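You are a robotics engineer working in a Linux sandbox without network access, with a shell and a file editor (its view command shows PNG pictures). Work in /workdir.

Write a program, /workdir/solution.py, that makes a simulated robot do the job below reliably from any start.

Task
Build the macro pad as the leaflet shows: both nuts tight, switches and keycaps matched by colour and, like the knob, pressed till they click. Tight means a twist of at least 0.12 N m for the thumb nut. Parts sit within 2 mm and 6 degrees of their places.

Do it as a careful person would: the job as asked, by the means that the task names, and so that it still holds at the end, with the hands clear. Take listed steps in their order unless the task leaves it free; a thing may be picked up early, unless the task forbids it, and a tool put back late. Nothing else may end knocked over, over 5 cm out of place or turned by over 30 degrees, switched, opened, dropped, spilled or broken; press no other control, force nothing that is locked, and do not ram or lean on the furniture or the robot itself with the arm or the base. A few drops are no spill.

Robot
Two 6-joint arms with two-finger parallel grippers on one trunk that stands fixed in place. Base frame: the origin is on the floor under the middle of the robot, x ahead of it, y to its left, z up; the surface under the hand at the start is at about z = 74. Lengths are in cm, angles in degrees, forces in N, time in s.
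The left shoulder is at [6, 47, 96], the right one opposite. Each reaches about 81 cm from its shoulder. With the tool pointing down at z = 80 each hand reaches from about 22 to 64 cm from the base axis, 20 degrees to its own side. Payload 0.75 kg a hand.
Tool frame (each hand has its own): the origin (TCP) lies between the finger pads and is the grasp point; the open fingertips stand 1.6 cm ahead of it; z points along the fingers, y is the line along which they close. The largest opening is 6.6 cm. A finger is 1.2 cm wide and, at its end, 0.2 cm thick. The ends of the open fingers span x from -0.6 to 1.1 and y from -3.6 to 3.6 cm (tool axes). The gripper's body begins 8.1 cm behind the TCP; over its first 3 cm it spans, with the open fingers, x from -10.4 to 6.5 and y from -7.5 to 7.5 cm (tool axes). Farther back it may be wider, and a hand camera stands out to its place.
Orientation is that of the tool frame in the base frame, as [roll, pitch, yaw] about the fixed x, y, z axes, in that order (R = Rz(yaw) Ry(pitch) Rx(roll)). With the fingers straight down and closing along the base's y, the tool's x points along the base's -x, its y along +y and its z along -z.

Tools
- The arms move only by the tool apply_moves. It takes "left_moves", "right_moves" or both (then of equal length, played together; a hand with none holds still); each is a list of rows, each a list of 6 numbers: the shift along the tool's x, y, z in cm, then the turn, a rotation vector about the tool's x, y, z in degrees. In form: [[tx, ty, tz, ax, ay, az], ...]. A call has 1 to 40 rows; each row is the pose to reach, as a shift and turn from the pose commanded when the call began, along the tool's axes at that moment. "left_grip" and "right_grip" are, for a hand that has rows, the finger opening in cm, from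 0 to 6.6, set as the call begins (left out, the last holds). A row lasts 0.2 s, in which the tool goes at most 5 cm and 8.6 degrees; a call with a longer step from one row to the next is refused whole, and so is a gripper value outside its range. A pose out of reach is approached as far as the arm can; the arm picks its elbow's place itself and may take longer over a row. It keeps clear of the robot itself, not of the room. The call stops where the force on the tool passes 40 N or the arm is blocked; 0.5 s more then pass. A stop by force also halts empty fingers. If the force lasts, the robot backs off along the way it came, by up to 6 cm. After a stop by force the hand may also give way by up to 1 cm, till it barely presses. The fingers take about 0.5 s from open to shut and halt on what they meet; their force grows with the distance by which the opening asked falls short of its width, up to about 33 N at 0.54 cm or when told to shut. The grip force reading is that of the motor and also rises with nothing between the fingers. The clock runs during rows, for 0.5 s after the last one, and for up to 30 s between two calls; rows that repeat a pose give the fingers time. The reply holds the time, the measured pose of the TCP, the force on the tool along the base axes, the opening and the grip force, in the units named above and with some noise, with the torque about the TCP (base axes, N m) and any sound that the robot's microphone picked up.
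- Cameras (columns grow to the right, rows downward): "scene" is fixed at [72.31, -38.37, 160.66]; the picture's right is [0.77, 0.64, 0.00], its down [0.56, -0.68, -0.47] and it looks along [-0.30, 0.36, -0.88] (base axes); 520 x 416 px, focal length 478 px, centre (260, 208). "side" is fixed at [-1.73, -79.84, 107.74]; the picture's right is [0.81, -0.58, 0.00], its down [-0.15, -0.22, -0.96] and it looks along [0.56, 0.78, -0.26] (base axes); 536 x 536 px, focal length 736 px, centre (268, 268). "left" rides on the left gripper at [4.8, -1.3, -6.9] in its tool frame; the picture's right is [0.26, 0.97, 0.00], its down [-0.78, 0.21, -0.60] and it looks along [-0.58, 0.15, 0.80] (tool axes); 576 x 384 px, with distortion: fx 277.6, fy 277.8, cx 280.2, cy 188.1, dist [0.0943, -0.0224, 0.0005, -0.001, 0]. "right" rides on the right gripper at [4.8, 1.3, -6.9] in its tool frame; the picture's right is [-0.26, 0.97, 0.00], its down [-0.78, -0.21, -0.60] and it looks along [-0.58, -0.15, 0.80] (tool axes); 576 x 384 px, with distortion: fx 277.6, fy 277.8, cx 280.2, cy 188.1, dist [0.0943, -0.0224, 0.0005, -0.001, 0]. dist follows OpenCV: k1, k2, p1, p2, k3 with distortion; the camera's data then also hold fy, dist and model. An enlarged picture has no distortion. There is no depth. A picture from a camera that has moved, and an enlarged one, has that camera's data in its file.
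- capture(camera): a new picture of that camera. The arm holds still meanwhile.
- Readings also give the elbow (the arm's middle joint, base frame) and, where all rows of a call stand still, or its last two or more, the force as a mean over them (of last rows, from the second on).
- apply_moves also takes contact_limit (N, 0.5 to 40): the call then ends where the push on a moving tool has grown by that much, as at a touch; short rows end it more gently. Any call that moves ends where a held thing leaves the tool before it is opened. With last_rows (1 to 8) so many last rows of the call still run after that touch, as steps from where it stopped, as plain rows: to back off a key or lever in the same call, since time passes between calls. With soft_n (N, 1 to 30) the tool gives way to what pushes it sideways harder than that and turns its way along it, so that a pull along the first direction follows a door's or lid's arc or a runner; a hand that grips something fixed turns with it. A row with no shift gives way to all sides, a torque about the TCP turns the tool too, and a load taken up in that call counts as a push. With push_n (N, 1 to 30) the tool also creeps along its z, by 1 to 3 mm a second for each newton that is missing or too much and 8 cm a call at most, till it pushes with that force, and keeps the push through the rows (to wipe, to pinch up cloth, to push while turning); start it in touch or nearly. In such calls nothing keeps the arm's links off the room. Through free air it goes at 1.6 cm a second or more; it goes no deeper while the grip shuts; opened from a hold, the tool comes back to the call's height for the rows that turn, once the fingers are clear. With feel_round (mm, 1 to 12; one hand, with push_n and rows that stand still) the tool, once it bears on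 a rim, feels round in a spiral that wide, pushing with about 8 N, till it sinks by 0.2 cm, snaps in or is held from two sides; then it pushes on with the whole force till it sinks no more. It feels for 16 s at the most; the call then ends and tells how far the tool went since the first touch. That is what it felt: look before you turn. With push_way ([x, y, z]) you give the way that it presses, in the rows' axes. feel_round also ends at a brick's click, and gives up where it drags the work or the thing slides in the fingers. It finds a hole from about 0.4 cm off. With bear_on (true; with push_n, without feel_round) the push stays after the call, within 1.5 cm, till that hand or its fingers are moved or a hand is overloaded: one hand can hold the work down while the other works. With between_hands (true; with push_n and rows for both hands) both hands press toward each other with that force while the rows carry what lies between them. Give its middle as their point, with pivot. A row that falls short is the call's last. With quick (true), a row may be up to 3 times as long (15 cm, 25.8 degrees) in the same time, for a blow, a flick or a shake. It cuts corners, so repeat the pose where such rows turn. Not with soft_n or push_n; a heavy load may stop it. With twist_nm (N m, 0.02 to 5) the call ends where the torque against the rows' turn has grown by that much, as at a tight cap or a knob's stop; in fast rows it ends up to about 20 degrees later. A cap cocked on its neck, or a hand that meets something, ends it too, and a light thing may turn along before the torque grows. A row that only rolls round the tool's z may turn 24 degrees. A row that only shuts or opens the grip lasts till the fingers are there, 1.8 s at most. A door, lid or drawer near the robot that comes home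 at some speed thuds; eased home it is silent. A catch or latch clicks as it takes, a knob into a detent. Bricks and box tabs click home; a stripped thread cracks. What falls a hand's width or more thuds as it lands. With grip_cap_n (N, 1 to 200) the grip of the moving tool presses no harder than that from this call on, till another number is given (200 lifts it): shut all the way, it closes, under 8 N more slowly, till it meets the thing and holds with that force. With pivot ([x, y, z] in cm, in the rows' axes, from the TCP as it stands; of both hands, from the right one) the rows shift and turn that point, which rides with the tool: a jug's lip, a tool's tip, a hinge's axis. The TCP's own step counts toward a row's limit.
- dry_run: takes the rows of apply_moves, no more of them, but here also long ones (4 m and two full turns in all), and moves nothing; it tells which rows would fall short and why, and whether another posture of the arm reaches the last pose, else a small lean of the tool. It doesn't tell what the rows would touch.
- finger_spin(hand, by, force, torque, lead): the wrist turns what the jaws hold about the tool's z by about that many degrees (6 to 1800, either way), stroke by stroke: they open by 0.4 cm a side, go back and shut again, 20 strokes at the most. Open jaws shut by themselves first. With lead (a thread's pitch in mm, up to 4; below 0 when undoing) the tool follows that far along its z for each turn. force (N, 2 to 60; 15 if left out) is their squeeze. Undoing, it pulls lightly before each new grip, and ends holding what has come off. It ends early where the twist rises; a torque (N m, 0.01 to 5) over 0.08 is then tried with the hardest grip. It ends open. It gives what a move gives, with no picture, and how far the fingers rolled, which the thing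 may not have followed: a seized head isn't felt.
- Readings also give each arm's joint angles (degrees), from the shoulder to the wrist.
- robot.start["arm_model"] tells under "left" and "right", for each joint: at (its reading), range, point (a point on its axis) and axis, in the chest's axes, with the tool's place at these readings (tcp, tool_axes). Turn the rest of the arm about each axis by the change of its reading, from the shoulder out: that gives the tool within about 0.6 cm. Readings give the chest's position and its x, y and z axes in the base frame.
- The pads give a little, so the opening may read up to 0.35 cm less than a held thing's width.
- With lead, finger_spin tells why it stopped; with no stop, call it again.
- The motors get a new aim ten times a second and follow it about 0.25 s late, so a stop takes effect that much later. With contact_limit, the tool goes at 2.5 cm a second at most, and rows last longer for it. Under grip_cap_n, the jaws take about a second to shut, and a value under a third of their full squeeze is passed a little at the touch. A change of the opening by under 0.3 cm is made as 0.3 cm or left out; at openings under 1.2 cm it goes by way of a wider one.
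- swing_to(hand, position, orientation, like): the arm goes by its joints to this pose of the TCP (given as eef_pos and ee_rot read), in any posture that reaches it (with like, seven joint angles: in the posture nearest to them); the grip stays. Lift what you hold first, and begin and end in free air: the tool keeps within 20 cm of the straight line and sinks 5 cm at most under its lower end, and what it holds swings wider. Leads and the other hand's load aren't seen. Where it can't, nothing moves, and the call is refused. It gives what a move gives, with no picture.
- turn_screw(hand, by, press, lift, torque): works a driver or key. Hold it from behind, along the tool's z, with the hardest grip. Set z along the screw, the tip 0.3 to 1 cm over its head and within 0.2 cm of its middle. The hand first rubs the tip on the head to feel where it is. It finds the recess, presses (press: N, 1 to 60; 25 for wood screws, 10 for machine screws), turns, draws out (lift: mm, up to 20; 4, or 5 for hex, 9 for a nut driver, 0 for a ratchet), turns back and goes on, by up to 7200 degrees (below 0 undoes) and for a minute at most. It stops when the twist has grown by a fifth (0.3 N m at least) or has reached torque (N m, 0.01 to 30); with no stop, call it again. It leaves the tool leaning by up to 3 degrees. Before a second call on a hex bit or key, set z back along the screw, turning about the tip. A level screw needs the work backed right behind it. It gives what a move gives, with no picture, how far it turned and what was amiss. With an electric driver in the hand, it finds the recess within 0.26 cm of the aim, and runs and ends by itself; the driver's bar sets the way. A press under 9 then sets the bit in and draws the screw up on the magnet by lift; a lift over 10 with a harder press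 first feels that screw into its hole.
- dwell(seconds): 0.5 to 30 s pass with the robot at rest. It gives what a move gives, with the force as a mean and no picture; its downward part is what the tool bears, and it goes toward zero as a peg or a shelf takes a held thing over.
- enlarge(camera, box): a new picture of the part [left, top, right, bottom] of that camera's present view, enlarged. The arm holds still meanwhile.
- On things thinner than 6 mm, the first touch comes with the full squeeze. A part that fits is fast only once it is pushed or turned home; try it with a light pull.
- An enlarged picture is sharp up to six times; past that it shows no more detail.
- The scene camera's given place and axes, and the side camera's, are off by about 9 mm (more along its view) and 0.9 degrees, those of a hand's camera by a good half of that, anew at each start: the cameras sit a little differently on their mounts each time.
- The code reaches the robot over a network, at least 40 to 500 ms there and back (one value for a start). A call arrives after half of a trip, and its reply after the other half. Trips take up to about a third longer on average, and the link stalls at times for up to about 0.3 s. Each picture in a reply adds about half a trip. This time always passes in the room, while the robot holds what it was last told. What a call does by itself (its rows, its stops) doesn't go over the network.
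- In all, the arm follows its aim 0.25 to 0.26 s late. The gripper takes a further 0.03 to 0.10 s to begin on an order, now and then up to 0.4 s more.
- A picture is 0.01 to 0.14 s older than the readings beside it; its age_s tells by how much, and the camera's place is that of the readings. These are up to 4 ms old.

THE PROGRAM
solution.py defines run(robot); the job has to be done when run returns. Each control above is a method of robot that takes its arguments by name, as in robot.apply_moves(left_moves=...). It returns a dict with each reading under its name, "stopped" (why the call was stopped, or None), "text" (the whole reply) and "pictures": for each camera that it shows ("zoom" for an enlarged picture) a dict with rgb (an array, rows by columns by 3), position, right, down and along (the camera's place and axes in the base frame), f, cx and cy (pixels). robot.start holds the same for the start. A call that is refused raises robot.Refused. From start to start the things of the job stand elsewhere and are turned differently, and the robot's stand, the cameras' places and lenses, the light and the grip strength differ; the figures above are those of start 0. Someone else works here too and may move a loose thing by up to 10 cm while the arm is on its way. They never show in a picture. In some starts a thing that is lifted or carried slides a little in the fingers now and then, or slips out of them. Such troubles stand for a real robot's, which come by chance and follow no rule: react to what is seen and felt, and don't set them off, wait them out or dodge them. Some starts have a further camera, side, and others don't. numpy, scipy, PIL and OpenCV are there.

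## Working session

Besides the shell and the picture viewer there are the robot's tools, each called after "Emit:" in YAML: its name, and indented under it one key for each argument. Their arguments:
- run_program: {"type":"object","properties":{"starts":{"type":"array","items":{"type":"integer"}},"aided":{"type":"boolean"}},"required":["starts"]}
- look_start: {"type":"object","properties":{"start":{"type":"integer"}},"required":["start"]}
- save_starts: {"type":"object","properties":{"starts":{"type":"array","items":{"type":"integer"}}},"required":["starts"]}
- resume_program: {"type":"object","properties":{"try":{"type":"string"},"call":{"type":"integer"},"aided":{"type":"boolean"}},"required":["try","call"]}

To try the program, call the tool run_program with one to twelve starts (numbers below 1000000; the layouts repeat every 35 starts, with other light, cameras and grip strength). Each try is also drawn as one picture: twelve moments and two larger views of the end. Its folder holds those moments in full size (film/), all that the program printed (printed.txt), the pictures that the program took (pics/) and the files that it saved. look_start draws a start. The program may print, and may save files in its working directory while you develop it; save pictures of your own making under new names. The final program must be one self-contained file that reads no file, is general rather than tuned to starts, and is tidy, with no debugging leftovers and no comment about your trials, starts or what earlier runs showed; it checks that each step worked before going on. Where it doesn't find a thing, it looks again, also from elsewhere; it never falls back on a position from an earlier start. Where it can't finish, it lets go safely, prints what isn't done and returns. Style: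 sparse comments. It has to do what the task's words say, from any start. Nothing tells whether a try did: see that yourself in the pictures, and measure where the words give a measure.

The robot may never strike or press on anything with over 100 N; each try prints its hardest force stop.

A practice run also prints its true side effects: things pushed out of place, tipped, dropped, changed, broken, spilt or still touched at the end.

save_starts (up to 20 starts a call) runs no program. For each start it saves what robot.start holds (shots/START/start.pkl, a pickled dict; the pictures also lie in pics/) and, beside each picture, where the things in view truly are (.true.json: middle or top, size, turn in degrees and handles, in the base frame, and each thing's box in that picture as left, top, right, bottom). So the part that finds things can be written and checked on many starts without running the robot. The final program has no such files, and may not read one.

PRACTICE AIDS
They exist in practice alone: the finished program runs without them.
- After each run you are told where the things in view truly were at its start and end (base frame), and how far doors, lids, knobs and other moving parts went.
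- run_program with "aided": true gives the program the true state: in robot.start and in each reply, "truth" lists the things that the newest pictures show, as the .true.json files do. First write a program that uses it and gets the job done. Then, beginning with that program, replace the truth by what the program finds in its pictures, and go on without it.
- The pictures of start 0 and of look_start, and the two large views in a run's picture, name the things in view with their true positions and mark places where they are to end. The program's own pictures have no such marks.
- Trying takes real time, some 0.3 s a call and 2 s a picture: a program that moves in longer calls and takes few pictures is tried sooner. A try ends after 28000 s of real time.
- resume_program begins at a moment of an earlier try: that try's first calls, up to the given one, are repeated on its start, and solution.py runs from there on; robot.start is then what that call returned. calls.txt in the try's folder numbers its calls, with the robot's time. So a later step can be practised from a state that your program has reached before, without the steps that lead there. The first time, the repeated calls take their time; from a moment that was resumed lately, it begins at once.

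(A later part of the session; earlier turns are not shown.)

```bash
cd /workdir; cat src/c_fit.py src/d_arm.py
```

```text
# ---------------------------------------------------------------- fitting shapes to pictures

class Picture:
    def __init__(self, data):
        self.rgb = np.ascontiguousarray(data['rgb'])
        self.f, self.c = data['f'], np.array([data['cx'], data['cy']]) - 0.5
        self.size = np.array(self.rgb.shape[1::-1])
        smooth = cv2.GaussianBlur(self.rgb.astype(np.float32) / 255, (0, 0), 0.7)
        self.lab = cv2.cvtColor(smooth, cv2.COLOR_RGB2Lab)
        self.blockers, self.maps = [], {}

    def project(self, points):
        return self.f * points[..., :2] / np.maximum(points[..., 2:], 0.1) + self.c

    def ray(self, pixel):
        pixel = np.asarray(pixel, float)
        return np.concatenate([(pixel - self.c) / self.f, np.ones(pixel.shape[:-1] + (1,))], -1)

    def inside(self, pixels, margin=0):
        return np.all((pixels >= margin) & (pixels <= self.size - 1 - margin), -1)

    def read(self, pixels, image=None):
        maps = np.asarray(pixels, np.float32).reshape(len(pixels), -1, 2)
        values = cv2.remap(self.lab if image is None else image, maps, None, cv2.INTER_LINEAR,
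                           borderMode=cv2.BORDER_REPLICATE)
        return values.reshape(np.shape(pixels)[:-1] + values.shape[2:])


def hidden(points, blockers, slack=0.03):
    """Which points (camera frame) lie behind one of the (shape, pose) pairs."""
    out = np.zeros(len(points), bool)
    for shape, pose in blockers:
        back = inv(pose)
        eye, rays = back[:3, 3], points @ back[:3, :3].T
        for planes in shape.solids:
            room = -(planes[:, :3] @ eye + planes[:, 3] + slack)
            rate = rays @ planes[:, :3].T
            hit = room / np.where(np.abs(rate) < 1e-9, 1e-9, rate)
            enter = np.where(rate < 0, hit, 0).max(1)
            leave = np.where(rate >= 0, hit, 1).min(1)
            out |= enter < np.minimum(leave, 1)
    return out


def outline(pic, shape, pose, spacing=5.0, blockers=()):
    """Sample points on the edges that the picture should show, with their edge's number."""
    a, b, n1, n2, sharp = shape.table()
    eye = inv(pose)[:3, 3]
    sight = unit(eye - (a + b) / 2)
    f1, f2 = (n1 * sight).sum(1), (n2 * sight).sum(1)
    shown = np.flatnonzero((np.maximum(f1, f2) > np.where(sharp, 0.08, 0)) & (sharp | (f1 * f2 <= 0)))
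    length = np.linalg.norm(pic.project(apply(pose, a[shown])) - pic.project(apply(pose, b[shown])), axis=1)
    total = np.cumsum(np.minimum(length, 3000))
    marks = np.arange(spacing / 2, total[-1] if len(total) else 0, spacing)
    slot = np.searchsorted(total, marks)
    edge = shown[slot]
    share = (total[slot] - marks) / np.minimum(length, 3000)[slot]
    points = a[edge] + (b - a)[edge] * share[:, None]
    seen = apply(pose, points)
    keep = pic.inside(pic.project(seen), 3) & (seen[:, 2] > 1)
    keep[keep] = ~hidden(seen[keep], [(shape, pose), *pic.blockers, *blockers])
    return points[keep], unit(b - a)[edge[keep]], edge[keep]


def across(pic, pose, points, tangents):
    pixels = pic.project(apply(pose, points))
    along = unit(pic.project(apply(pose, points + 0.01 * tangents)) - pixels)
    return pixels, along, np.c_[-along[:, 1], along[:, 0]]


def find_edges(pic, pixels, along, normal, reach, count=3):
    """The strongest colour steps across each sample: their offsets and strengths."""
    stride = max(1.0, reach / 14)
    offsets = np.arange(-np.ceil(reach / stride) - 2, np.ceil(reach / stride) + 3) * stride
    grid = (pixels[:, None, None] + offsets[None, :, None, None] * normal[:, None, None]
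            + np.array([-2.0, 0, 2.0])[None, None, :, None] * along[:, None, None])
    profile = pic.read(grid).mean(2) * (0.8, 1, 1)
    slope = np.linalg.norm(profile[:, 2:] - profile[:, :-2], axis=2)
    left, mid, right = slope[:, :-2], slope[:, 1:-1], slope[:, 2:]
    peak = np.where((mid >= left) & (mid > right), mid, 0)
    fine = offsets[2:-2] + stride * np.clip(0.5 * (left - right) / np.minimum(left + right - 2 * mid, -1e-6), -0.5, 0.5)
    best = np.argsort(-peak, 1)[:, :count]
    return np.take_along_axis(fine, best, 1), np.take_along_axis(peak, best, 1)


class Fit:
    def __init__(self, pose, info=None, score=0.0, count=0):
        self.pose, self.info, self.score, self.count = pose, info, score, count

    def turned(self, angle):
        both = np.kron(np.eye(2), turn((0, 0, angle)))
        return Fit(self.pose @ flat(0, 0, 0, angle), both.T @ self.info @ both, self.score, self.count)


def fit(pic, shape, pose, spread, reach=0.3, blockers=(), prior=None, spacing=5.0):
    """Refine a pose (camera frame). Spread: how far it may lie from the prior, in its own axes."""
    prior = pose if prior is None else prior
    stiff = np.diag(1 / np.asarray(spread, float) ** 2)
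    scale = pic.f / norm(pose[:3, 3])
    last = max(2.5, 0.035 * scale)
    span = max(reach * scale, last)
    for span in np.geomspace(span, last, 2 + int(np.log(span / last) / 0.45)):
        points, tangents, _ = outline(pic, shape, pose, spacing, blockers)
        if len(points) < 12:
            return Fit(pose)
        pixels, along, normal = across(pic, pose, points, tangents)
        offset, strength = find_edges(pic, pixels, along, normal, span)
        trust = strength ** 2 / (strength ** 2 + 9.0) * (strength / (strength.max(1, keepdims=True) + 1e-6)) ** 0.5
        target = (pixels * normal).sum(1)[:, None] + offset
        for width in np.array([0.6, 0.45, 0.35, 0.3]) * span:
            seen = apply(pose, points)
            miss = target - (pic.project(seen) * normal).sum(1)[:, None]
            weight = trust * np.exp(-0.5 * (miss / width) ** 2)
            weight = weight / (weight.sum(1, keepdims=True) + 0.15)
            pull = pic.f / seen[:, 2:] * np.c_[normal, -(normal * seen[:, :2]).sum(1) / seen[:, 2]] @ pose[:3, :3]
            J = np.c_[pull, np.radians(np.cross(points, pull))]
            noise = (2.0 * width) ** 2 * max(1.0, len(points) / 150)
            info = (J * weight.sum(1)[:, None]).T @ J / noise
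            push = J.T @ (weight * miss).sum(1) / noise + stiff @ gap(pose, prior)
            pose = pose @ step(np.linalg.solve(info + stiff, push))
    match = (trust * np.exp(-0.5 * (miss / (0.5 * last)) ** 2)).max(1)
    return Fit(pose, info, float(match.mean()), len(points))


def edge_maps(pic, shrink):
    """Edge strength across each of eight directions, saturated and widened."""
    small = cv2.resize(pic.lab, None, fx=1 / shrink, fy=1 / shrink, interpolation=cv2.INTER_AREA) * np.float32((0.8, 1, 1))
    gx, gy = (cv2.Sobel(small, cv2.CV_32F, *d, scale=0.25) for d in ((1, 0), (0, 1)))
    xx, xy, yy = (gx * gx).sum(2), (gx * gy).sum(2), (gy * gy).sum(2)
    maps = []
    for angle in np.arange(8) * np.pi / 8:
        power = xx * np.cos(angle) ** 2 + xy * np.sin(2 * angle) + yy * np.sin(angle) ** 2
        share = (power / (xx + yy + 1e-6)) ** 3
        maps.append(cv2.GaussianBlur((share * power / (power + 30)).astype(np.float32), (0, 0), 0.8))
    return np.array(maps)


def search(pic, shape, poses, radius, spread, grain=0.1, tries=3, blockers=()):
    """Slide the outlines of the poses over the picture; refine the best places. Best fit first."""
    scale = pic.f / norm(poses[0][:3, 3])
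    shrink = max(1.0, round(2 * grain * scale) / 2)
    n = int(np.ceil(radius * scale / shrink))
    if shrink not in pic.maps:
        pic.maps[shrink] = edge_maps(pic, shrink)
    maps = np.pad(pic.maps[shrink], ((0, 0), (n + 1, n + 1), (n + 1, n + 1)))
    windows = np.lib.stride_tricks.sliding_window_view(maps, (2 * n + 1, 2 * n + 1), (1, 2))
    peaks = []
    for pose in poses:
        points, tangents, _ = outline(pic, shape, pose, 2.5 * shrink, blockers)
        if len(points) < 12:
            continue
        pixels, _, normal = across(pic, pose, points, tangents)
        u, v = np.round((pixels + 0.5) / shrink + 0.5).astype(int).T
        way = np.round(np.arctan2(normal[:, 1], normal[:, 0]) * 8 / np.pi).astype(int) % 8
        score = windows[way, v, u].mean(0)
        rows, columns = np.nonzero(score >= cv2.dilate(score, np.ones((5, 5))))
        for k in np.argsort(-score[rows, columns])[:tries]:
            sight = pic.ray(pic.project(pose[:3, 3]) + shrink * (np.array([columns[k], rows[k]]) - n))
            peaks.append((score[rows[k], columns[k]], len(points), frame(unit(sight) * norm(pose[:3, 3]), pose)))
    usual = np.median([peak[1] for peak in peaks] or [1])
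    peaks.sort(key=lambda peak: -peak[0] * min(1, peak[1] / usual))
    fits = [fit(pic, shape, pose, spread, 2.5 * grain, blockers) for _, _, pose in peaks[:tries]]
    return sorted(fits, key=lambda f: -f.score) or [Fit(poses[0])]




# ---------------------------------------------------------------- the arms

AXES = (2, 1, 1, 2, 1, 2)
LINKS = ((0, 0, 0), (0, 0, 0), (5.955, 0, 30), (0, 0, 30), (0, 0, 0), (0, 0, 0))
HAND = 20.0
LOWEST, HIGHEST = np.array([-120, -95, 22, -100, 12, -168.0]), np.array([120, 67.5, 165, 100, 120, 168.0])
PLAY = np.array([0.28, 0.68, 0.3, 0.05, 0.03, 0.25])
GIVE = np.array([0, 0.2, 0.2, 0, 0, 0])
MOUNT = {'left': frame((4.8, -1.3, -6.9), turn((-31.15, -24.0, 72.5))),
         'right': frame((4.8, 1.3, -6.9), turn((-25.66, -33.42, 100.83)))}
DOWN = np.diag([-1.0, 1.0, -1.0, 1.0])


class Trouble(Exception):
    pass


def downward(point, yaw=0.0, lean=0.0):
    """A tool pose; at yaw 0 the camera is on the side of -x and a lean points the fingers toward +x."""
    return frame(point, turn((0, 0, yaw)) @ turn((0, -lean, 0))) @ DOWN


def loads(q):
    """How each of three flex terms bends the joints."""
    a = np.radians(q)
    upper, fore = np.sin(a[1] + 0.196), np.sin(a[1] + a[2])
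    hand = fore * np.cos(a[4]) + np.cos(a[1] + a[2]) * np.sin(a[4]) * np.cos(a[3])
    out = np.zeros((6, 3))
    out[1, 0], out[2, 1], out[4, 2] = upper + 0.6 * fore + 0.15 * hand, fore + 0.3 * hand, hand
    return out


def sag(q):
    return np.array([0, -0.9 * loads(q)[1, 0], -0.55, 0, 0, 0])


class Arm:
    """One arm. Poses are true ones: errors holds its joint offsets, flex and camera mount."""

    def __init__(self, robot, state, hand):
        self.robot, self.state, self.hand = robot, state, hand
        side = 1 if hand == 'right' else -1
        self.signs = np.array([side, 1, 1, side, 1, side])
        self.shoulder = np.array([6.0, -47.0 * side, 96.0])
        self.lens = state['pictures'][hand]
        self.errors, self.lag, self.white = np.zeros(15), np.zeros(6), np.zeros(2)
        self.parked = False

    def call(self, name, **arguments):
        reply = getattr(self.robot, name)(**arguments)
        self.state.update(reply)
        return reply

    def reading(self, name):
        return np.array(self.state[f'{self.hand}_{name}'], float)

    def chain(self, q):
        frames = [frame(self.shoulder)]
        for axis, link, angle in zip(AXES, LINKS, q * self.signs):
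            frames.append(frames[-1] @ frame(link, turn(np.eye(3)[axis] * angle)))
        return frames[1:] + [frames[-1] @ frame((0, 0, HAND))]

    def rates(self, frames, pose):
        """Shift and turn of a pose that rides on the hand, in its own axes, per degree of each joint."""
        axes = np.array([F[:3, k] for F, k in zip(frames, AXES)]) * self.signs[:, None]
        levers = pose[:3, 3] - np.array([F[:3, 3] for F in frames[:6]])
        return np.c_[np.radians(np.cross(axes, levers)) @ pose[:3, :3], axes @ pose[:3, :3]].T

    def joints(self):
        """The joint readings, sharpened by the finer reading of the TCP."""
        q = np.delete(self.reading('joint angles'), 2)
        frames = self.chain(q)
        read = frame(self.reading('eef_pos'), Rotation.from_euler('xyz', self.reading('ee_rot'), True).as_matrix())
        weight = np.array([5, 5, 5, 1, 1, 1.0])
        A = np.r_[self.rates(frames, frames[-1]) * weight[:, None], np.eye(6)]
        return q + np.linalg.lstsq(A, np.r_[gap(frames[-1], read) * weight, np.zeros(6)], rcond=None)[0]

    def bend(self, q):
        return self.errors[:6] + loads(q) @ self.errors[6:9]

    def tool(self, q=None):
        q = self.joints() if q is None else q
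        return self.chain(q + self.bend(q))[-1]

    def mount(self):
        return MOUNT[self.hand] @ step(self.errors[9:])

    def solve(self, pose):
        """Joint readings that put the tool at a pose; None if it is out of reach."""
        wrist = pose[:3, 3] - HAND * pose[:3, 2] - self.shoulder
        out, upper, fore = np.hypot(*wrist[:2]), norm(LINKS[2]), norm(LINKS[3])
        cosine = (wrist @ wrist - upper ** 2 - fore ** 2) / (2 * upper * fore)
        if abs(cosine) >= 1:
            return None
        elbow, kink = np.arccos(cosine), np.arctan2(LINKS[2][0], LINKS[2][2])
        rise = np.arctan2(out, wrist[2]) - np.arctan2(fore * np.sin(elbow), upper + fore * cosine)
        q = np.degrees([np.arctan2(wrist[1], wrist[0]), rise - kink, elbow + kink])
        W = (turn((0, 0, q[0])) @ turn((0, q[1] + q[2], 0))).T @ pose[:3, :3]
        q = np.r_[q, np.degrees([np.arctan2(W[1, 2], W[0, 2]), np.arccos(np.clip(W[2, 2], -1, 1)),
                                 np.arctan2(W[2, 1], -W[2, 0])])] * self.signs
        q = q - self.bend(q - self.bend(q))
        return q if np.all((q > LOWEST) & (q < HIGHEST)) else None

    def bearing(self, point):
        return np.degrees(np.arctan2(point[1] - self.shoulder[1], point[0] - self.shoulder[0]))

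    def reach(self, spots):
        return np.abs(spots - planar(self.shoulder))

    def vantage(self, point, distance, yaw, slant):
        """The tool's pose from which a point shows above the fingers."""
        ray = turn((0, 0, self.bearing(point))) @ turn((0, -slant, 0)) @ -UP
        down = unit(np.cross(ray, turn((0, 0, yaw))[:, 1]))
        camera = frame(point - distance * ray, np.c_[np.cross(down, ray), down, ray] @ turn((-23.7, 0, 0)))
        return camera @ inv(self.mount())

    def play(self, path, grip=None, hold=0, loaded=False, **options):
        """Run the joints through a path, one row each, aiming ahead by their sag and friction."""
        before = last = self.joints()
        start, rows, way = self.chain(before + sag(before) + self.lag)[-1], [], np.zeros(6)
        for q in path:
            way, last = np.clip(way + (q - last) / 0.12, -1, 1), q
            aim = q + sag(q) + PLAY * way
            rows.append(gap(start, self.chain(aim)[-1]).tolist())
        options[f'{self.hand}_moves'] = rows + rows[-1:] * hold
        if grip is not None:
            options[f'{self.hand}_grip'] = float(np.clip(grip, 0, 6.6))
        reply = self.call('apply_moves', **options)
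        now = self.joints()
        lag = aim - now - sag(now)
        due = np.where(np.abs(now - before) > 0.5, PLAY * way, np.clip(lag, -PLAY, PLAY))
        self.lag = due if reply['stopped'] else lag if loaded else due + np.clip(0.6 * (lag - due), -0.25, 0.25)
        return reply

    def stay(self, grip=None, rows=1, **options):
        options[f'{self.hand}_moves'] = [[0.0] * 6] * rows
        if grip is not None:
            options[f'{self.hand}_grip'] = float(np.clip(grip, 0, 6.6))
        return self.call('apply_moves', **options)

    def lean(self, force):
        """Bear down harder by a force, straight, through the give of the shoulder and the elbow."""
        q = self.joints()
        frames = self.chain(q)
        sink = frames[-1][2, :3] @ self.rates(frames, frames[-1])[:3]
        first = q + sag(q) + self.lag
        aim = first - GIVE * np.degrees(sink) / 100 * force
        hop = gap(self.chain(first)[-1], self.chain(aim)[-1])
        reply = self.call('apply_moves', **{f'{self.hand}_moves': [(hop * s).tolist() for s in (0.33, 0.67, 1, 1)]})
        now = self.joints()
        self.lag = -sag(now) if reply['stopped'] else aim - now - sag(now)
        return reply

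    def line(self, start, end, pace=2.0):
        """Joints along the straight line between two poses."""
        hop = gap(start, end)
        path = [self.solve(start @ step(hop * s)) for s in easing(max(norm(hop[:3]) / pace, norm(hop[3:]) / 5))]
        if path[-1] is None:
            raise Trouble(f'the {self.hand} hand cannot reach {end[:3, 3].round(1)}')
        return [q for q in path if q is not None]

    def slide(self, pose, pace=2.0, **options):
        return self.follow(self.line(self.tool(), pose, pace), **options)

    def follow(self, path, **options):
        for k in range(0, len(path), 34):
            reply = self.play(path[k:k + 34], **options)
            if reply['stopped']:
                break
        return reply

    def settle(self, pose, point=(0, 0, TIP_Z), side=0.05, height=0.08):
        """Close in on a pose: by all joints while far off, then by the wrist, which sticks least."""
        point = frame(point)
        for attempt in range(5):
            q = self.joints()
            frames = self.chain(q + self.bend(q))
            here = frames[-1] @ point
            miss = gap(here, pose @ point)
            off = here[:3, :3] @ miss[:3]
            rough = norm(off[:2]) > 0.3 or norm(miss[3:5]) > 1.2
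            if not rough and norm(off[:2]) < side and abs(off[2]) < height and abs(miss[5]) < 0.6:
                break
            J = self.rates(frames, here)
            J[:3] = here[:3, :3] @ J[:3]
            weight = np.array([30, 30, 30 * (rough or abs(off[2]) > height), 1, 1, 3])
            used = np.array([rough, rough or abs(off[2]) > height, rough, True, True, True], bool)
            change = np.zeros(6)
            change[used] = np.linalg.lstsq(J[:, used] * weight[:, None], np.r_[off, miss[3:]] * weight, rcond=None)[0]
            self.play([q + change * 0.6, q + change])
        return gap(self.tool() @ point, pose @ point)


def easing(need):
    """Shares of the way for rows that start and end gently and are at most 1 / need long."""
    count = int(np.ceil(need)) + 3
    speed = np.minimum(np.minimum(np.arange(1, count + 1) / 2, np.arange(count, 0, -1) ** 1.5 / 6), 1)
    return np.cumsum(speed) / speed.sum()
```

```bash
cd /workdir; cat src/e_world.py src/f_move.py
```

```text
# ---------------------------------------------------------------- where things are, and how the arms err

RESTING, PROPPED = np.array([5, 5, 0.03, 0.2, 0.2, 60]), np.array([5, 5, 2, 15, 15, 60])
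ERRORS = np.r_[[2.5] * 6, [0.5] * 3, [0.5] * 3, [0.5] * 3]
ROUND = ('nut', 'knob')
LARGE = ('case', 'board', 'plate')


class Thing:
    def __init__(self, kind, pose, colour=None, spread=RESTING):
        self.kind, self.pose, self.colour = kind, pose, colour
        self.rest, self.spread, self.shape, self.score = pose, spread, SHAPES[kind], 0.0

    def __str__(self):
        return f'{self.colour} {self.kind}' if self.colour else self.kind

    @property
    def place(self):
        return self.pose[:3, 3]

    @property
    def spot(self):
        return planar(self.place)

    @property
    def half(self):
        return -self.shape.points[:, :2].min(0)

    @property
    def top(self):
        return apply(self.pose, self.shape.points)[:, 2].max()

    def margin(self, spots):
        return margin(spots, self.spot, np.exp(1j * np.radians(yaw_of(self.pose))), self.half)

    def rim(self):
        ring = oblong(*self.half[[0, 0, 1, 1]] * (-1, 1, -1, 1), 0)
        count = int(self.half.max()) + 1
        return planar(apply(self.pose, np.linspace(ring, np.roll(ring, 1, 0), count, endpoint=False))).ravel()


class View(Picture):
    """An enlarged picture of a hand camera, of the given width in cm about a point."""

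    def __init__(self, arm, point=None, width=None, box=None):
        if box is None:
            lens = arm.lens
            x, y, z = apply(inv(arm.tool() @ arm.mount()), point)
            square_radius = min((x * x + y * y) / z ** 2, 2)
            bulge = 1 + lens['dist'][0] * square_radius + lens['dist'][1] * square_radius ** 2
            whole = np.array(lens['rgb'].shape[1::-1])
            size = whole * np.clip(lens['f'] * width / z / whole[0], 1 / 6, 1)
            centre = lens['f'] * bulge * np.array([x, y]) / z + (lens['cx'], lens['cy'])
            corner = np.clip(centre - size / 2, 0, whole - size)
            box = np.r_[corner, corner + size]
        super().__init__(arm.call('enlarge', camera=arm.hand, box=[int(v) for v in box])['pictures']['zoom'])
        self.arm, self.q, self.opening = arm, arm.joints(), float(arm.reading('width'))
        self.blockers = [(finger_shape(self.opening, 0.06), inv(arm.mount()))]

    def camera(self):
        return self.arm.tool(self.q) @ self.arm.mount()

    def local(self, pose):
        return inv(self.camera()) @ pose

    def ground(self, pixel, height=TABLE):
        camera = self.camera()
        ray = self.ray(pixel) @ camera[:3, :3].T
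        return camera[:3, 3] + ray * (height - camera[2, 3]) / np.minimum(ray[..., 2:], -0.05)


class World:
    """Fits the arms' errors and the things' poses to all sightings at once."""

    def __init__(self, arms):
        self.arms, self.sightings = arms, []

    def note(self, view, thing, found):
        """A thing of None stands for the fingers of the hand that took the view."""
        noise = np.diag(np.square([0.025, 0.025, 0.025, 0.1, 0.1, 0.1]))
        sight = found.pose[:3, 3] @ found.pose[:3, :3]
        small = thing is not None and thing.kind not in LARGE
        noise[:3, :3] += np.outer(sight, sight) * (0.012 if small else 0.003) ** 2
        if small:
            noise[3:, 3:] += np.diag(np.square([1, 1, 500 if thing.kind in ROUND else 0.5]))
        weight = np.linalg.solve(np.eye(6) + found.info @ noise, found.info)
        self.sightings.append((view.arm, view.q, thing, found.pose, weight))

    def move(self, thing, pose):
        """The thing is at a new pose; its earlier sightings stay with a copy."""
        former = copy.copy(thing)
        self.sightings = [(*s[:2], former, *s[3:]) if s[2] is thing else s for s in self.sightings]
        thing.pose = thing.rest = pose if thing.spread is PROPPED else flat(*pose[:2, 3], thing.rest[2, 3], yaw_of(pose))

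    def update(self, view, thing, found):
        """Add a sighting. If it does not agree with the earlier ones, the thing has moved."""
        self.note(view, thing, found)
        self.adjust()
        miss = gap(view.local(thing.pose), found.pose)
        if miss @ self.sightings[-1][4] @ miss > 25:
            self.sightings.pop()
            self.move(thing, view.camera() @ found.pose)
            self.note(view, thing, found)
            self.adjust(3)

    def adjust(self, rounds=2):
        things = list({id(s[2]): s[2] for s in self.sightings if s[2] is not None}.values())
        slots = {id(thing): 30 + 6 * k for k, thing in enumerate(things)}
        stiff = 1 / np.concatenate([ERRORS, ERRORS, *(thing.spread for thing in things)]) ** 2
        for _ in range(rounds):
            H = np.diag(stiff)
            push = stiff * np.concatenate([-arm.errors for arm in self.arms] + [gap(t.pose, t.rest) for t in things])
            for arm, q, thing, seen, weight in self.sightings:
                J, columns = np.zeros((6, 15)), 15 * self.arms.index(arm) + np.arange(15)
                due = inv(arm.mount())
                if thing is not None:
                    frames = arm.chain(q + arm.bend(q))
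                    due = due @ inv(frames[-1]) @ thing.pose
                    J[:, :6] = -arm.rates(frames, thing.pose)
                    J[:, 6:9] = J[:, :6] @ loads(q)
                    J, columns = np.c_[J, np.eye(6)], np.r_[columns, slots[id(thing)] + np.arange(6)]
                back = due[:3, :3].T
                J[:3, 9:12] = J[3:, 12:15] = -back
                J[:3, 12:15] = -back @ np.radians(np.cross(np.eye(3), due[:3, 3])).T
                miss = gap(due, seen)
                weight = weight / (1 + miss @ weight @ miss / 25) ** 0.75
                H[np.ix_(columns, columns)] += J.T @ weight @ J
                push[columns] += J.T @ weight @ miss
            change = np.linalg.solve(H, push)
            for k, arm in enumerate(self.arms):
                arm.errors = arm.errors + change[15 * k:15 * k + 15]
            for thing in things:
                thing.pose = thing.pose @ step(change[slots[id(thing)]:][:6])


# ---------------------------------------------------------------- moving about

BODY = np.array([(x, y, -7.5) for x in (-2.8, 2.8) for y in (-7.6, 0, 7.6)]
                + [(x, y, z) for x, z in ((-12.2, -11), (-10.8, -8), (5.5, -6.5), (6.5, -8.1)) for y in (-2.5, 2.5)])
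STAND_X, STAND_Z = 17.0, 84.0
LEAFLET_SLOPE, LEAFLET_TOP = 0.42, 103.0


def finger_points(opening):
    return np.array([(PAD_X - 0.07 * h + x * (0.5 + 0.28 * h), side * (opening / 2 + y * (0.18 + 0.45 * h)), TIP_Z - h)
                     for side in (-1, 1) for h in (0, 0.6, 1.2, 2.2, 4) for x in (-1, 0, 1) for y in (0, 1)])


class Mover:
    def __init__(self, robot):
        self.state = dict(robot.start)
        self.arms = self.builder, self.helper = Arm(robot, self.state, 'left'), Arm(robot, self.state, 'right')
        self.world = World(self.arms)
        self.loose, self.pad, self.tray, self.held = [], None, None, None
        self.leaflet = 56.0

    def things(self):
        return self.loose + [self.pad] * (self.pad is not None)

    def overreach(self, pose):
        """How far the hand's body would stand in the leaflet."""
        x, _, z = apply(pose, BODY).T
        return (x + 1 - self.leaflet - LEAFLET_SLOPE * (z - TABLE) - 3 * np.maximum(z - LEAFLET_TOP, 0)).max()

    def usable(self, arm, pose):
        q = arm.solve(pose)
        if q is None or q[2] < 36 or abs(q[5]) > 160 or self.overreach(pose) > 0:
            return False
        x, _, z = apply(pose, BODY).T
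        return not np.any((x < STAND_X) & (z < STAND_Z)) and z.min() > TABLE + 1.5

    def room(self, pose, opening, but=None):
        """The least distance between the hand and the things."""
        points = apply(pose, np.r_[finger_points(opening), BODY])
        near = [t for t in self.things() if t is not but and t.margin(planar(points)).min() < 1.5]
        return min([t.shape.distance(apply(inv(t.pose), points)).min() for t in near] + [1.5])

    def level(self, poses):
        """The height of the TCP at which the hand and its load pass over everything along these poses."""
        points = np.r_[finger_points(6.6 * (self.held is None))[::5], BODY]
        if self.held is not None:
            points = np.r_[points, apply(self.held.grasp, oblong(*self.held.half[[0, 0, 1, 1]] * (-1, 1, -1, 1), 0))]
        points = np.array([apply(pose, points) - (0, 0, pose[2, 3]) for pose in poses])
        skyline = np.full(points.shape[:2], TABLE + (1.7 if self.held else 4.0))
        for thing in self.things():
            skyline = np.maximum(skyline, thing.top * (thing.margin(planar(points)) < 3))
        return (skyline + 1.1 - points[..., 2]).max()

    def travel(self, arm, goal, grip=None):
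        """Up, across and down to a pose, with the other arm out of the way."""
        for other in self.arms:
            if other is not arm and not other.parked:
                self.park(other)
        arm.parked = False
        self.cross(arm, goal, grip)

    def park(self, arm):
        self.cross(arm, downward((26, np.sign(arm.shoulder[1]) * 40, 98)))
        arm.parked = True

    def cross(self, arm, goal, grip=None):
        start, first, last = arm.tool(), arm.joints(), arm.solve(goal)
        if last is None:
            raise Trouble(f'the {arm.hand} hand cannot reach {goal[:3, 3].round(1)}')
        level = self.level([arm.tool(q) for q in np.linspace(first, last, 30)])
        rise, sink = (max(level - pose[2, 3], 0) for pose in (start, goal))
        up = arm.line(start, lifted(start, rise)) if rise > 0.3 else [first]
        down = arm.line(lifted(goal, sink), goal) if sink > 0.3 else [last]
        marks = [arm.tool(q) for q in np.linspace(up[-1], down[0], 9)]
        hops = np.array([gap(a, b) for a, b in zip(marks, marks[1:])])
        need = 8 * max(np.linalg.norm(hops[:, :3], axis=1).max() / 3, np.linalg.norm(hops[:, 3:], axis=1).max() / 6)
        allowed, across = max(self.overreach(marks[0]), self.overreach(marks[-1]), 0), []
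        for share in easing(need):
            q = up[-1] + (down[0] - up[-1]) * share
            pose = arm.tool(q)
            pose[2, 3] = marks[0][2, 3] + (marks[-1][2, 3] - marks[0][2, 3]) * share
            pose[0, 3] -= max(self.overreach(pose) - allowed, 0)
            mended = arm.solve(pose)
            across.append(q if mended is None else mended)
        self.check(arm.follow(up + across + down, grip=grip))

    def check(self, reply):
        if reply['stopped']:
            raise Trouble(reply['stopped'])

    def view_from_above(self, arm, point, distance, yaw=0.0, **framing):
        """A view as steep as the arm can manage; None if it cannot get one."""
        for slant in range(12, 60, 4):
            pose = arm.vantage(point, distance, yaw, slant)
            if self.usable(arm, pose):
                self.travel(arm, pose, None if self.held else 6.6)
                return View(arm, point, **framing)
        return None
```

```bash
cd /workdir; cat src/g_find.py; cat dev/load.py
```

```text
# ---------------------------------------------------------------- finding the parts

COLOURS = {'red': (0.85, -0.04), 'orange': (0.44, -0.6), 'yellow': (0.1, -0.76), 'green': (-0.52, -0.42),
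           'blue': (-0.48, 0.42), 'purple': (0.33, 0.63), 'pink': (0.34, 0.19)}
LILAC = np.array([0.085, 0.25])
STOCK = {'switch': 7, 'cap': 7, 'nut': 2, 'knob': 1}
PAINTED = {kind: np.vstack([square(half, z, cut=half * cut) for half, z in rings for cut in (0.3, 0.6, 0.9)])
           for kind, rings in (('switch', ((0.45, 1.15), (0.53, 1.15), (0.65, 1.03), (0.72, 0.9))),
                               ('cap', ((0.3, 1.15), (0.55, 1.15), (0.76, 0.95), (0.82, 0.7))))}
SURVEYS = ([(x, y) for k, y in enumerate((-30, -12, 6, 24, 42)) for x in (26, 38.5, 51, 63)[::1 - 2 * (k % 2)]],
           [(x, y) for k, y in enumerate((33, 15, -3, -21, -39)) for x in (23, 33, 45, 57, 66)[::1 - 2 * (k % 2)]])
GRID = np.stack([*np.mgrid[16:74:0.25, -44:56:0.25], np.full((232, 400), TABLE)], -1)


def tone(rgb):
    """Red and blue against green, whatever the brightness."""
    level = np.log(np.float32(rgb) + 8)
    return level[..., ::2] - level[..., 1:2]


def tones(view, pose, points):
    pixels = view.project(apply(pose, points))
    return tone(view.read(pixels[None], view.rgb)[0]) - view.arm.white


def colour_of(view, kind, pose):
    if kind not in PAINTED:
        return None
    shown = ~hidden(apply(pose, PAINTED[kind]), [(SHAPES[kind], pose), *view.blockers], 0.06)
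    samples = tones(view, pose, PAINTED[kind][shown if shown.sum() > 9 else ...])
    vivid = np.argsort(-samples @ np.median(samples, 0))[len(samples) // 10:len(samples) * 4 // 10]
    seen = np.log(planar(np.median(samples[vivid], 0)) / planar(list(COLOURS.values())) + 1e-6)
    return list(COLOURS)[np.argmin(np.hypot(0.35 * seen.real, seen.imag))]


def mosaic(views):
    """The table from above: its tones and brightness, and where it has been seen."""
    shade, light, best = np.zeros(GRID.shape[:2] + (2,)), np.zeros(GRID.shape[:2]), np.ones(GRID.shape[:2])
    for view in views:
        pixels = view.project(apply(inv(view.camera()), GRID))
        outward = np.abs(2 * pixels / view.size - 1).max(-1)
        rgb, use = view.read(pixels, cv2.blur(view.rgb, (3, 3))), outward < best
        shade[use], light[use], best[use] = tone(rgb[use]) - view.arm.white, rgb[use].mean(-1), outward[use]
    return shade, light, best < 1


def patches(kind, views, limit):
    """Places where the colour of a large part covers about its area, the likeliest first."""
    shade, light, seen = mosaic(views)
    red, blue = shade[..., 0], shade[..., 1]
    framed = cv2.dilate(np.uint8((red < -0.15) & (blue > 0.15)), np.ones((65, 65))) > 0
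    mask, area = {'case': ((blue > 0.1) & (red > 0) & (red < 0.3), 110),
                  'board': ((red < -0.1) & (blue < -0.12), 48),
                  'plate': ((np.hypot(red, blue) < 0.08) & (light > 0.9 * np.median(light[seen])) & framed, 45)}[kind]
    mask = np.float32(mask & seen & (GRID[..., 0] < limit))
    distance = np.hypot(*np.mgrid[-12:12.1:0.25, -12:12.1:0.25])
    inner, outer = (cv2.filter2D(mask, -1, np.float32(np.clip((r - distance) / 3, 0, 1)), borderType=0) / 16 / area
                    for r in (9, 12))
    merit = np.minimum(inner, 2 - inner) - (outer - inner)
    places = []
    for _ in range(4):
        best = GRID[np.unravel_index(np.argmax(merit), merit.shape)]
        merit[np.linalg.norm(GRID - best, axis=-1) < 8] = -9
        places.append(best)
    return places


def end_for_end(view, shape, pose):
    """How much better a part fits when turned by half a turn."""
    this, other = (fit(view, shape, pose @ flat(0, 0, 0, angle), [0.001] * 6, 0.05, spacing=1.5).score for angle in (0, 180))
    return other - this


def blobs(view):
    """Pixels where something of a small part's size differs from its surroundings."""
    shrink = view.f / norm(view.ground(view.c) - view.camera()[:3, 3]) / 8
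    lab = cv2.resize(view.lab, None, fx=1 / shrink, fy=1 / shrink, interpolation=cv2.INTER_AREA)
    coded = np.clip(lab * (2, 1.5, 1.5) + (0, 128, 128), 0, 255).astype(np.uint8)
    odd = np.linalg.norm((coded - cv2.medianBlur(coded, 37).astype(np.float32)) / (2.5, 1.5, 1.5), axis=2)
    odd = cv2.GaussianBlur(np.minimum(odd, 25), (0, 0), 4)
    rows, columns = np.nonzero((odd >= cv2.dilate(odd, np.ones((9, 9)))) & (odd > 9))
    pixels = (np.c_[columns, rows] + 0.5) * shrink - 0.5
    return pixels[view.inside(pixels, 8 * shrink)]


def identify(view, point, radius):
    """The kind of small part that fits best when stood near a point, and the fit."""
    fits = {}
    for kind in STOCK:
        poses = [view.local(flat(*point, yaw)) for yaw in ((0,) if kind in ROUND else range(0, 90, 15))]
        found = search(view, SHAPES[kind], poses, radius, (0.5, 0.5, 0.25, 1, 1, 10), 0.06, 2)[0]
        seen = apply(found.pose, SHAPES[kind].points)
        shown = view.inside(view.project(seen)) & ~hidden(seen, view.blockers)
        found.score *= min(1, shown.mean() / 0.8)
        fits[kind] = found
    return max(fits.items(), key=lambda item: item[1].score)


class Finder(Mover):
    def find_fingers(self, arm):
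        """Learn how the camera sits on the hand."""
        for opening in (5.0, 2.0):
            arm.stay(opening, 4)
            view, pose = View(arm, apply(arm.tool(), (PAD_X, 0, 0.7)), opening + 3.5), inv(arm.mount())
            view.blockers = []
            poses = [frame(pose[:3, 3] * depth, pose) for depth in np.linspace(0.85, 1.15, 7)]
            found = search(view, finger_shape(view.opening), poses if opening > 3 else [pose],
                           1.5 if opening > 3 else 0.3, (0.5, 0.5, 0.5, 0.6, 0.6, 0.6), 0.07)[0]
            if found.score > 0.6:
                self.world.note(view, None, found)
                self.world.adjust(3)

    def survey(self, spots, yaw=0.0):
        views = [self.view_from_above(self.builder if y > -1 else self.helper, np.array([x, y, TABLE]), 37, yaw,
                                      box=(184, 0, 376, 128)) for x, y in spots]
        return [view for view in views if view is not None]

    def sight(self, view, thing, radius, turns=(0,), depths=(1,), shifts=(0,), blockers=()):
        """Fit a large part near where it is thought to be."""
        poses = [view.local(frame((shift.real, shift.imag, 0)) @ thing.pose @ flat(0, 0, 0, angle))
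                 for shift in shifts for angle in turns]
        poses = [frame(pose[:3, 3] * depth, pose) for pose in poses for depth in depths]
        spread = (2, 2, 2, 12, 12, 8) if thing.spread is PROPPED or len(depths) > 1 else (1, 1, 0.3, 1, 1, 5)
        grain = 0.2 if len(poses) > 9 else 0.1
        found = search(view, thing.shape, poses, radius, spread, grain, 3 + len(poses) // 12, blockers)[0]
        found = fit(view, thing.shape, found.pose, spread, 0.15, blockers, spacing=3)
        if len(turns) > 9 and end_for_end(view, thing.shape, found.pose) > 0:
            found = fit(view, thing.shape, found.pose @ flat(0, 0, 0, 180), spread, 0.15, blockers, spacing=3)
        return found if found.score > 0.52 and found.count > 150 else None

    def seek(self, thing, distance=0.0):
        """Search all round for a large part, within some distance of where it was."""
        shifts = (0,) if distance == 0 else np.r_[0, distance * 0.75 * np.exp(2j * np.pi * np.arange(6) / 6)]
        for arm, yaw in ((self.builder, 0), (self.builder, -50), (self.helper, 0)):
            view = self.view_from_above(arm, thing.place, 36, yaw, width=28 + 1.6 * distance)
            found = view and self.sight(view, thing, 4.5, range(0, 180, 9), (1,) if distance else (0.93, 1, 1.07), shifts)
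            if found:
                self.world.move(thing, view.camera() @ found.pose)
                self.world.note(view, thing, found)
                self.world.adjust(4)
                return True
            if distance == 0:
                break
        return False

    def circle_round(self, arm, thing, angles):
        """Look at a large part from several sides: this calibrates the arm and tells the part's ends apart."""
        fits = []
        for angle, distance in angles:
            view = self.view_from_above(arm, thing.place, distance, arm.bearing(thing.place) + angle, width=23)
            found = view and self.sight(view, thing, 4.0, (-6, 0, 6), (0.95, 1, 1.05))
            if found:
                self.world.note(view, thing, found)
                self.world.adjust(4)
                fits.append((view, found))
        if sum(end_for_end(view, thing.shape, found.pose) for view, found in fits) > 0:
            self.world.move(thing, thing.pose @ flat(0, 0, 0, 180))
        if fits and thing.kind == 'case':
            floor = np.vstack([circle(1.8, FLOOR, (x, 0)) for x in (-3, 0, 3)])
            arm.white = arm.white + np.median([tones(v, f.pose, floor) for v, f in fits], (0, 1)) - LILAC
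        return bool(fits)

    def find_large(self, kind, views):
        for attempt in range(2):
            for place in patches(kind, views, 66 if kind == 'case' else self.leaflet - 1.5):
                thing = Thing(kind, frame(place + (0, 0, kind != 'case')), spread=RESTING if kind == 'case' else PROPPED)
                if self.seek(thing) and self.circle_round(self.builder, thing, ((-45, 26), (45, 26))):
                    return thing
            views = self.survey(SURVEYS[1 - attempt], 25)
        raise Trouble(f'the {kind} is not to be found')

    def find_leaflet(self, views):
        shade, light, seen = mosaic(views)
        paper = seen & (np.linalg.norm(shade, axis=-1) < 0.06) & (light > 50)
        rows = np.flatnonzero(cv2.blur(np.float32(paper), (120, 3), borderType=0).max(1) > 0.6)
        rows = rows[GRID[rows, 0, 0] > 52]
        self.leaflet = GRID[rows[0], 0, 0] if len(rows) else 62.0

    def printed(self, view, point):
        """Whether something seen near the leaflet is only a picture on it."""
        ring = tones(view, view.local(frame(point)), circle(2.2, 0))
        usual = np.median(ring, 0)
        plain = np.mean(np.linalg.norm(ring - usual, axis=1) < 0.07) > 0.5
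        return point[0] > self.leaflet - 0.5 and (not plain or not 0.07 < norm(usual) < 0.4 or usual[1] > 0.1)

    def enter(self, view, kind, found):
        """The small part that a fit shows, as a known or a new thing, with the fit turned to suit it."""
        pose, colour = view.camera() @ found.pose, colour_of(view, kind, found.pose)
        for thing in [t for t in self.loose if t.kind not in LARGE and abs(t.spot - planar(pose[:3, 3])) < 1.6]:
            if (thing.kind, thing.colour) == (kind, colour):
                angle = yaw_of(thing.pose) - yaw_of(pose)
                thing.score = max(thing.score, found.score)
                return thing, found.turned(angle if kind in ROUND else 90 * round(angle / 90))
            self.loose.remove(thing)
        thing = Thing(kind, flat(*pose[:2, 3], TABLE, yaw_of(pose)), colour)
        thing.score = found.score
        self.loose.append(thing)
        return thing, found

    def scan(self, views):
        for view in views:
            for pixel in blobs(view):
                point = view.ground(pixel, TABLE + 0.7) - (0, 0, 0.7)
                if any(t.kind in LARGE and t.margin(planar(point)) < 0.2 for t in self.things()) or self.printed(view, point):
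                    continue
                kind, found = identify(view, point, 0.6)
                if found.score > 0.58:
                    self.world.note(view, *self.enter(view, kind, found))
        self.world.adjust(3)

    def find_all(self):
        for arm in self.arms:
            self.park(arm)
            self.find_fingers(arm)
        views = self.survey(SURVEYS[0])
        self.pad = self.find_large('case', views)
        self.circle_round(self.helper, self.pad, ((-40, 36), (-60, 26), (20, 26)))
        self.find_leaflet(views)
        self.loose = [self.find_large(kind, views) for kind in ('plate', 'board')]
        self.tray = Thing('tray', flat(*self.loose[0].place[:2], TABLE, yaw_of(self.loose[0].pose)))
        self.scan(views)
        if any(len({t.colour or t for t in self.loose if t.kind == kind}) < count for kind, count in STOCK.items()):
            self.scan(self.survey(SURVEYS[1], 25))
import glob,sys
def load(g,skip=()):
    for f in sorted(glob.glob('/workdir/src/*.py')):
        if f.split('/')[-1][0] not in skip: exec(compile(open(f).read(),f,'exec'),g)
    g['np'].set_printoptions(precision=2,suppress=True,linewidth=200)
```

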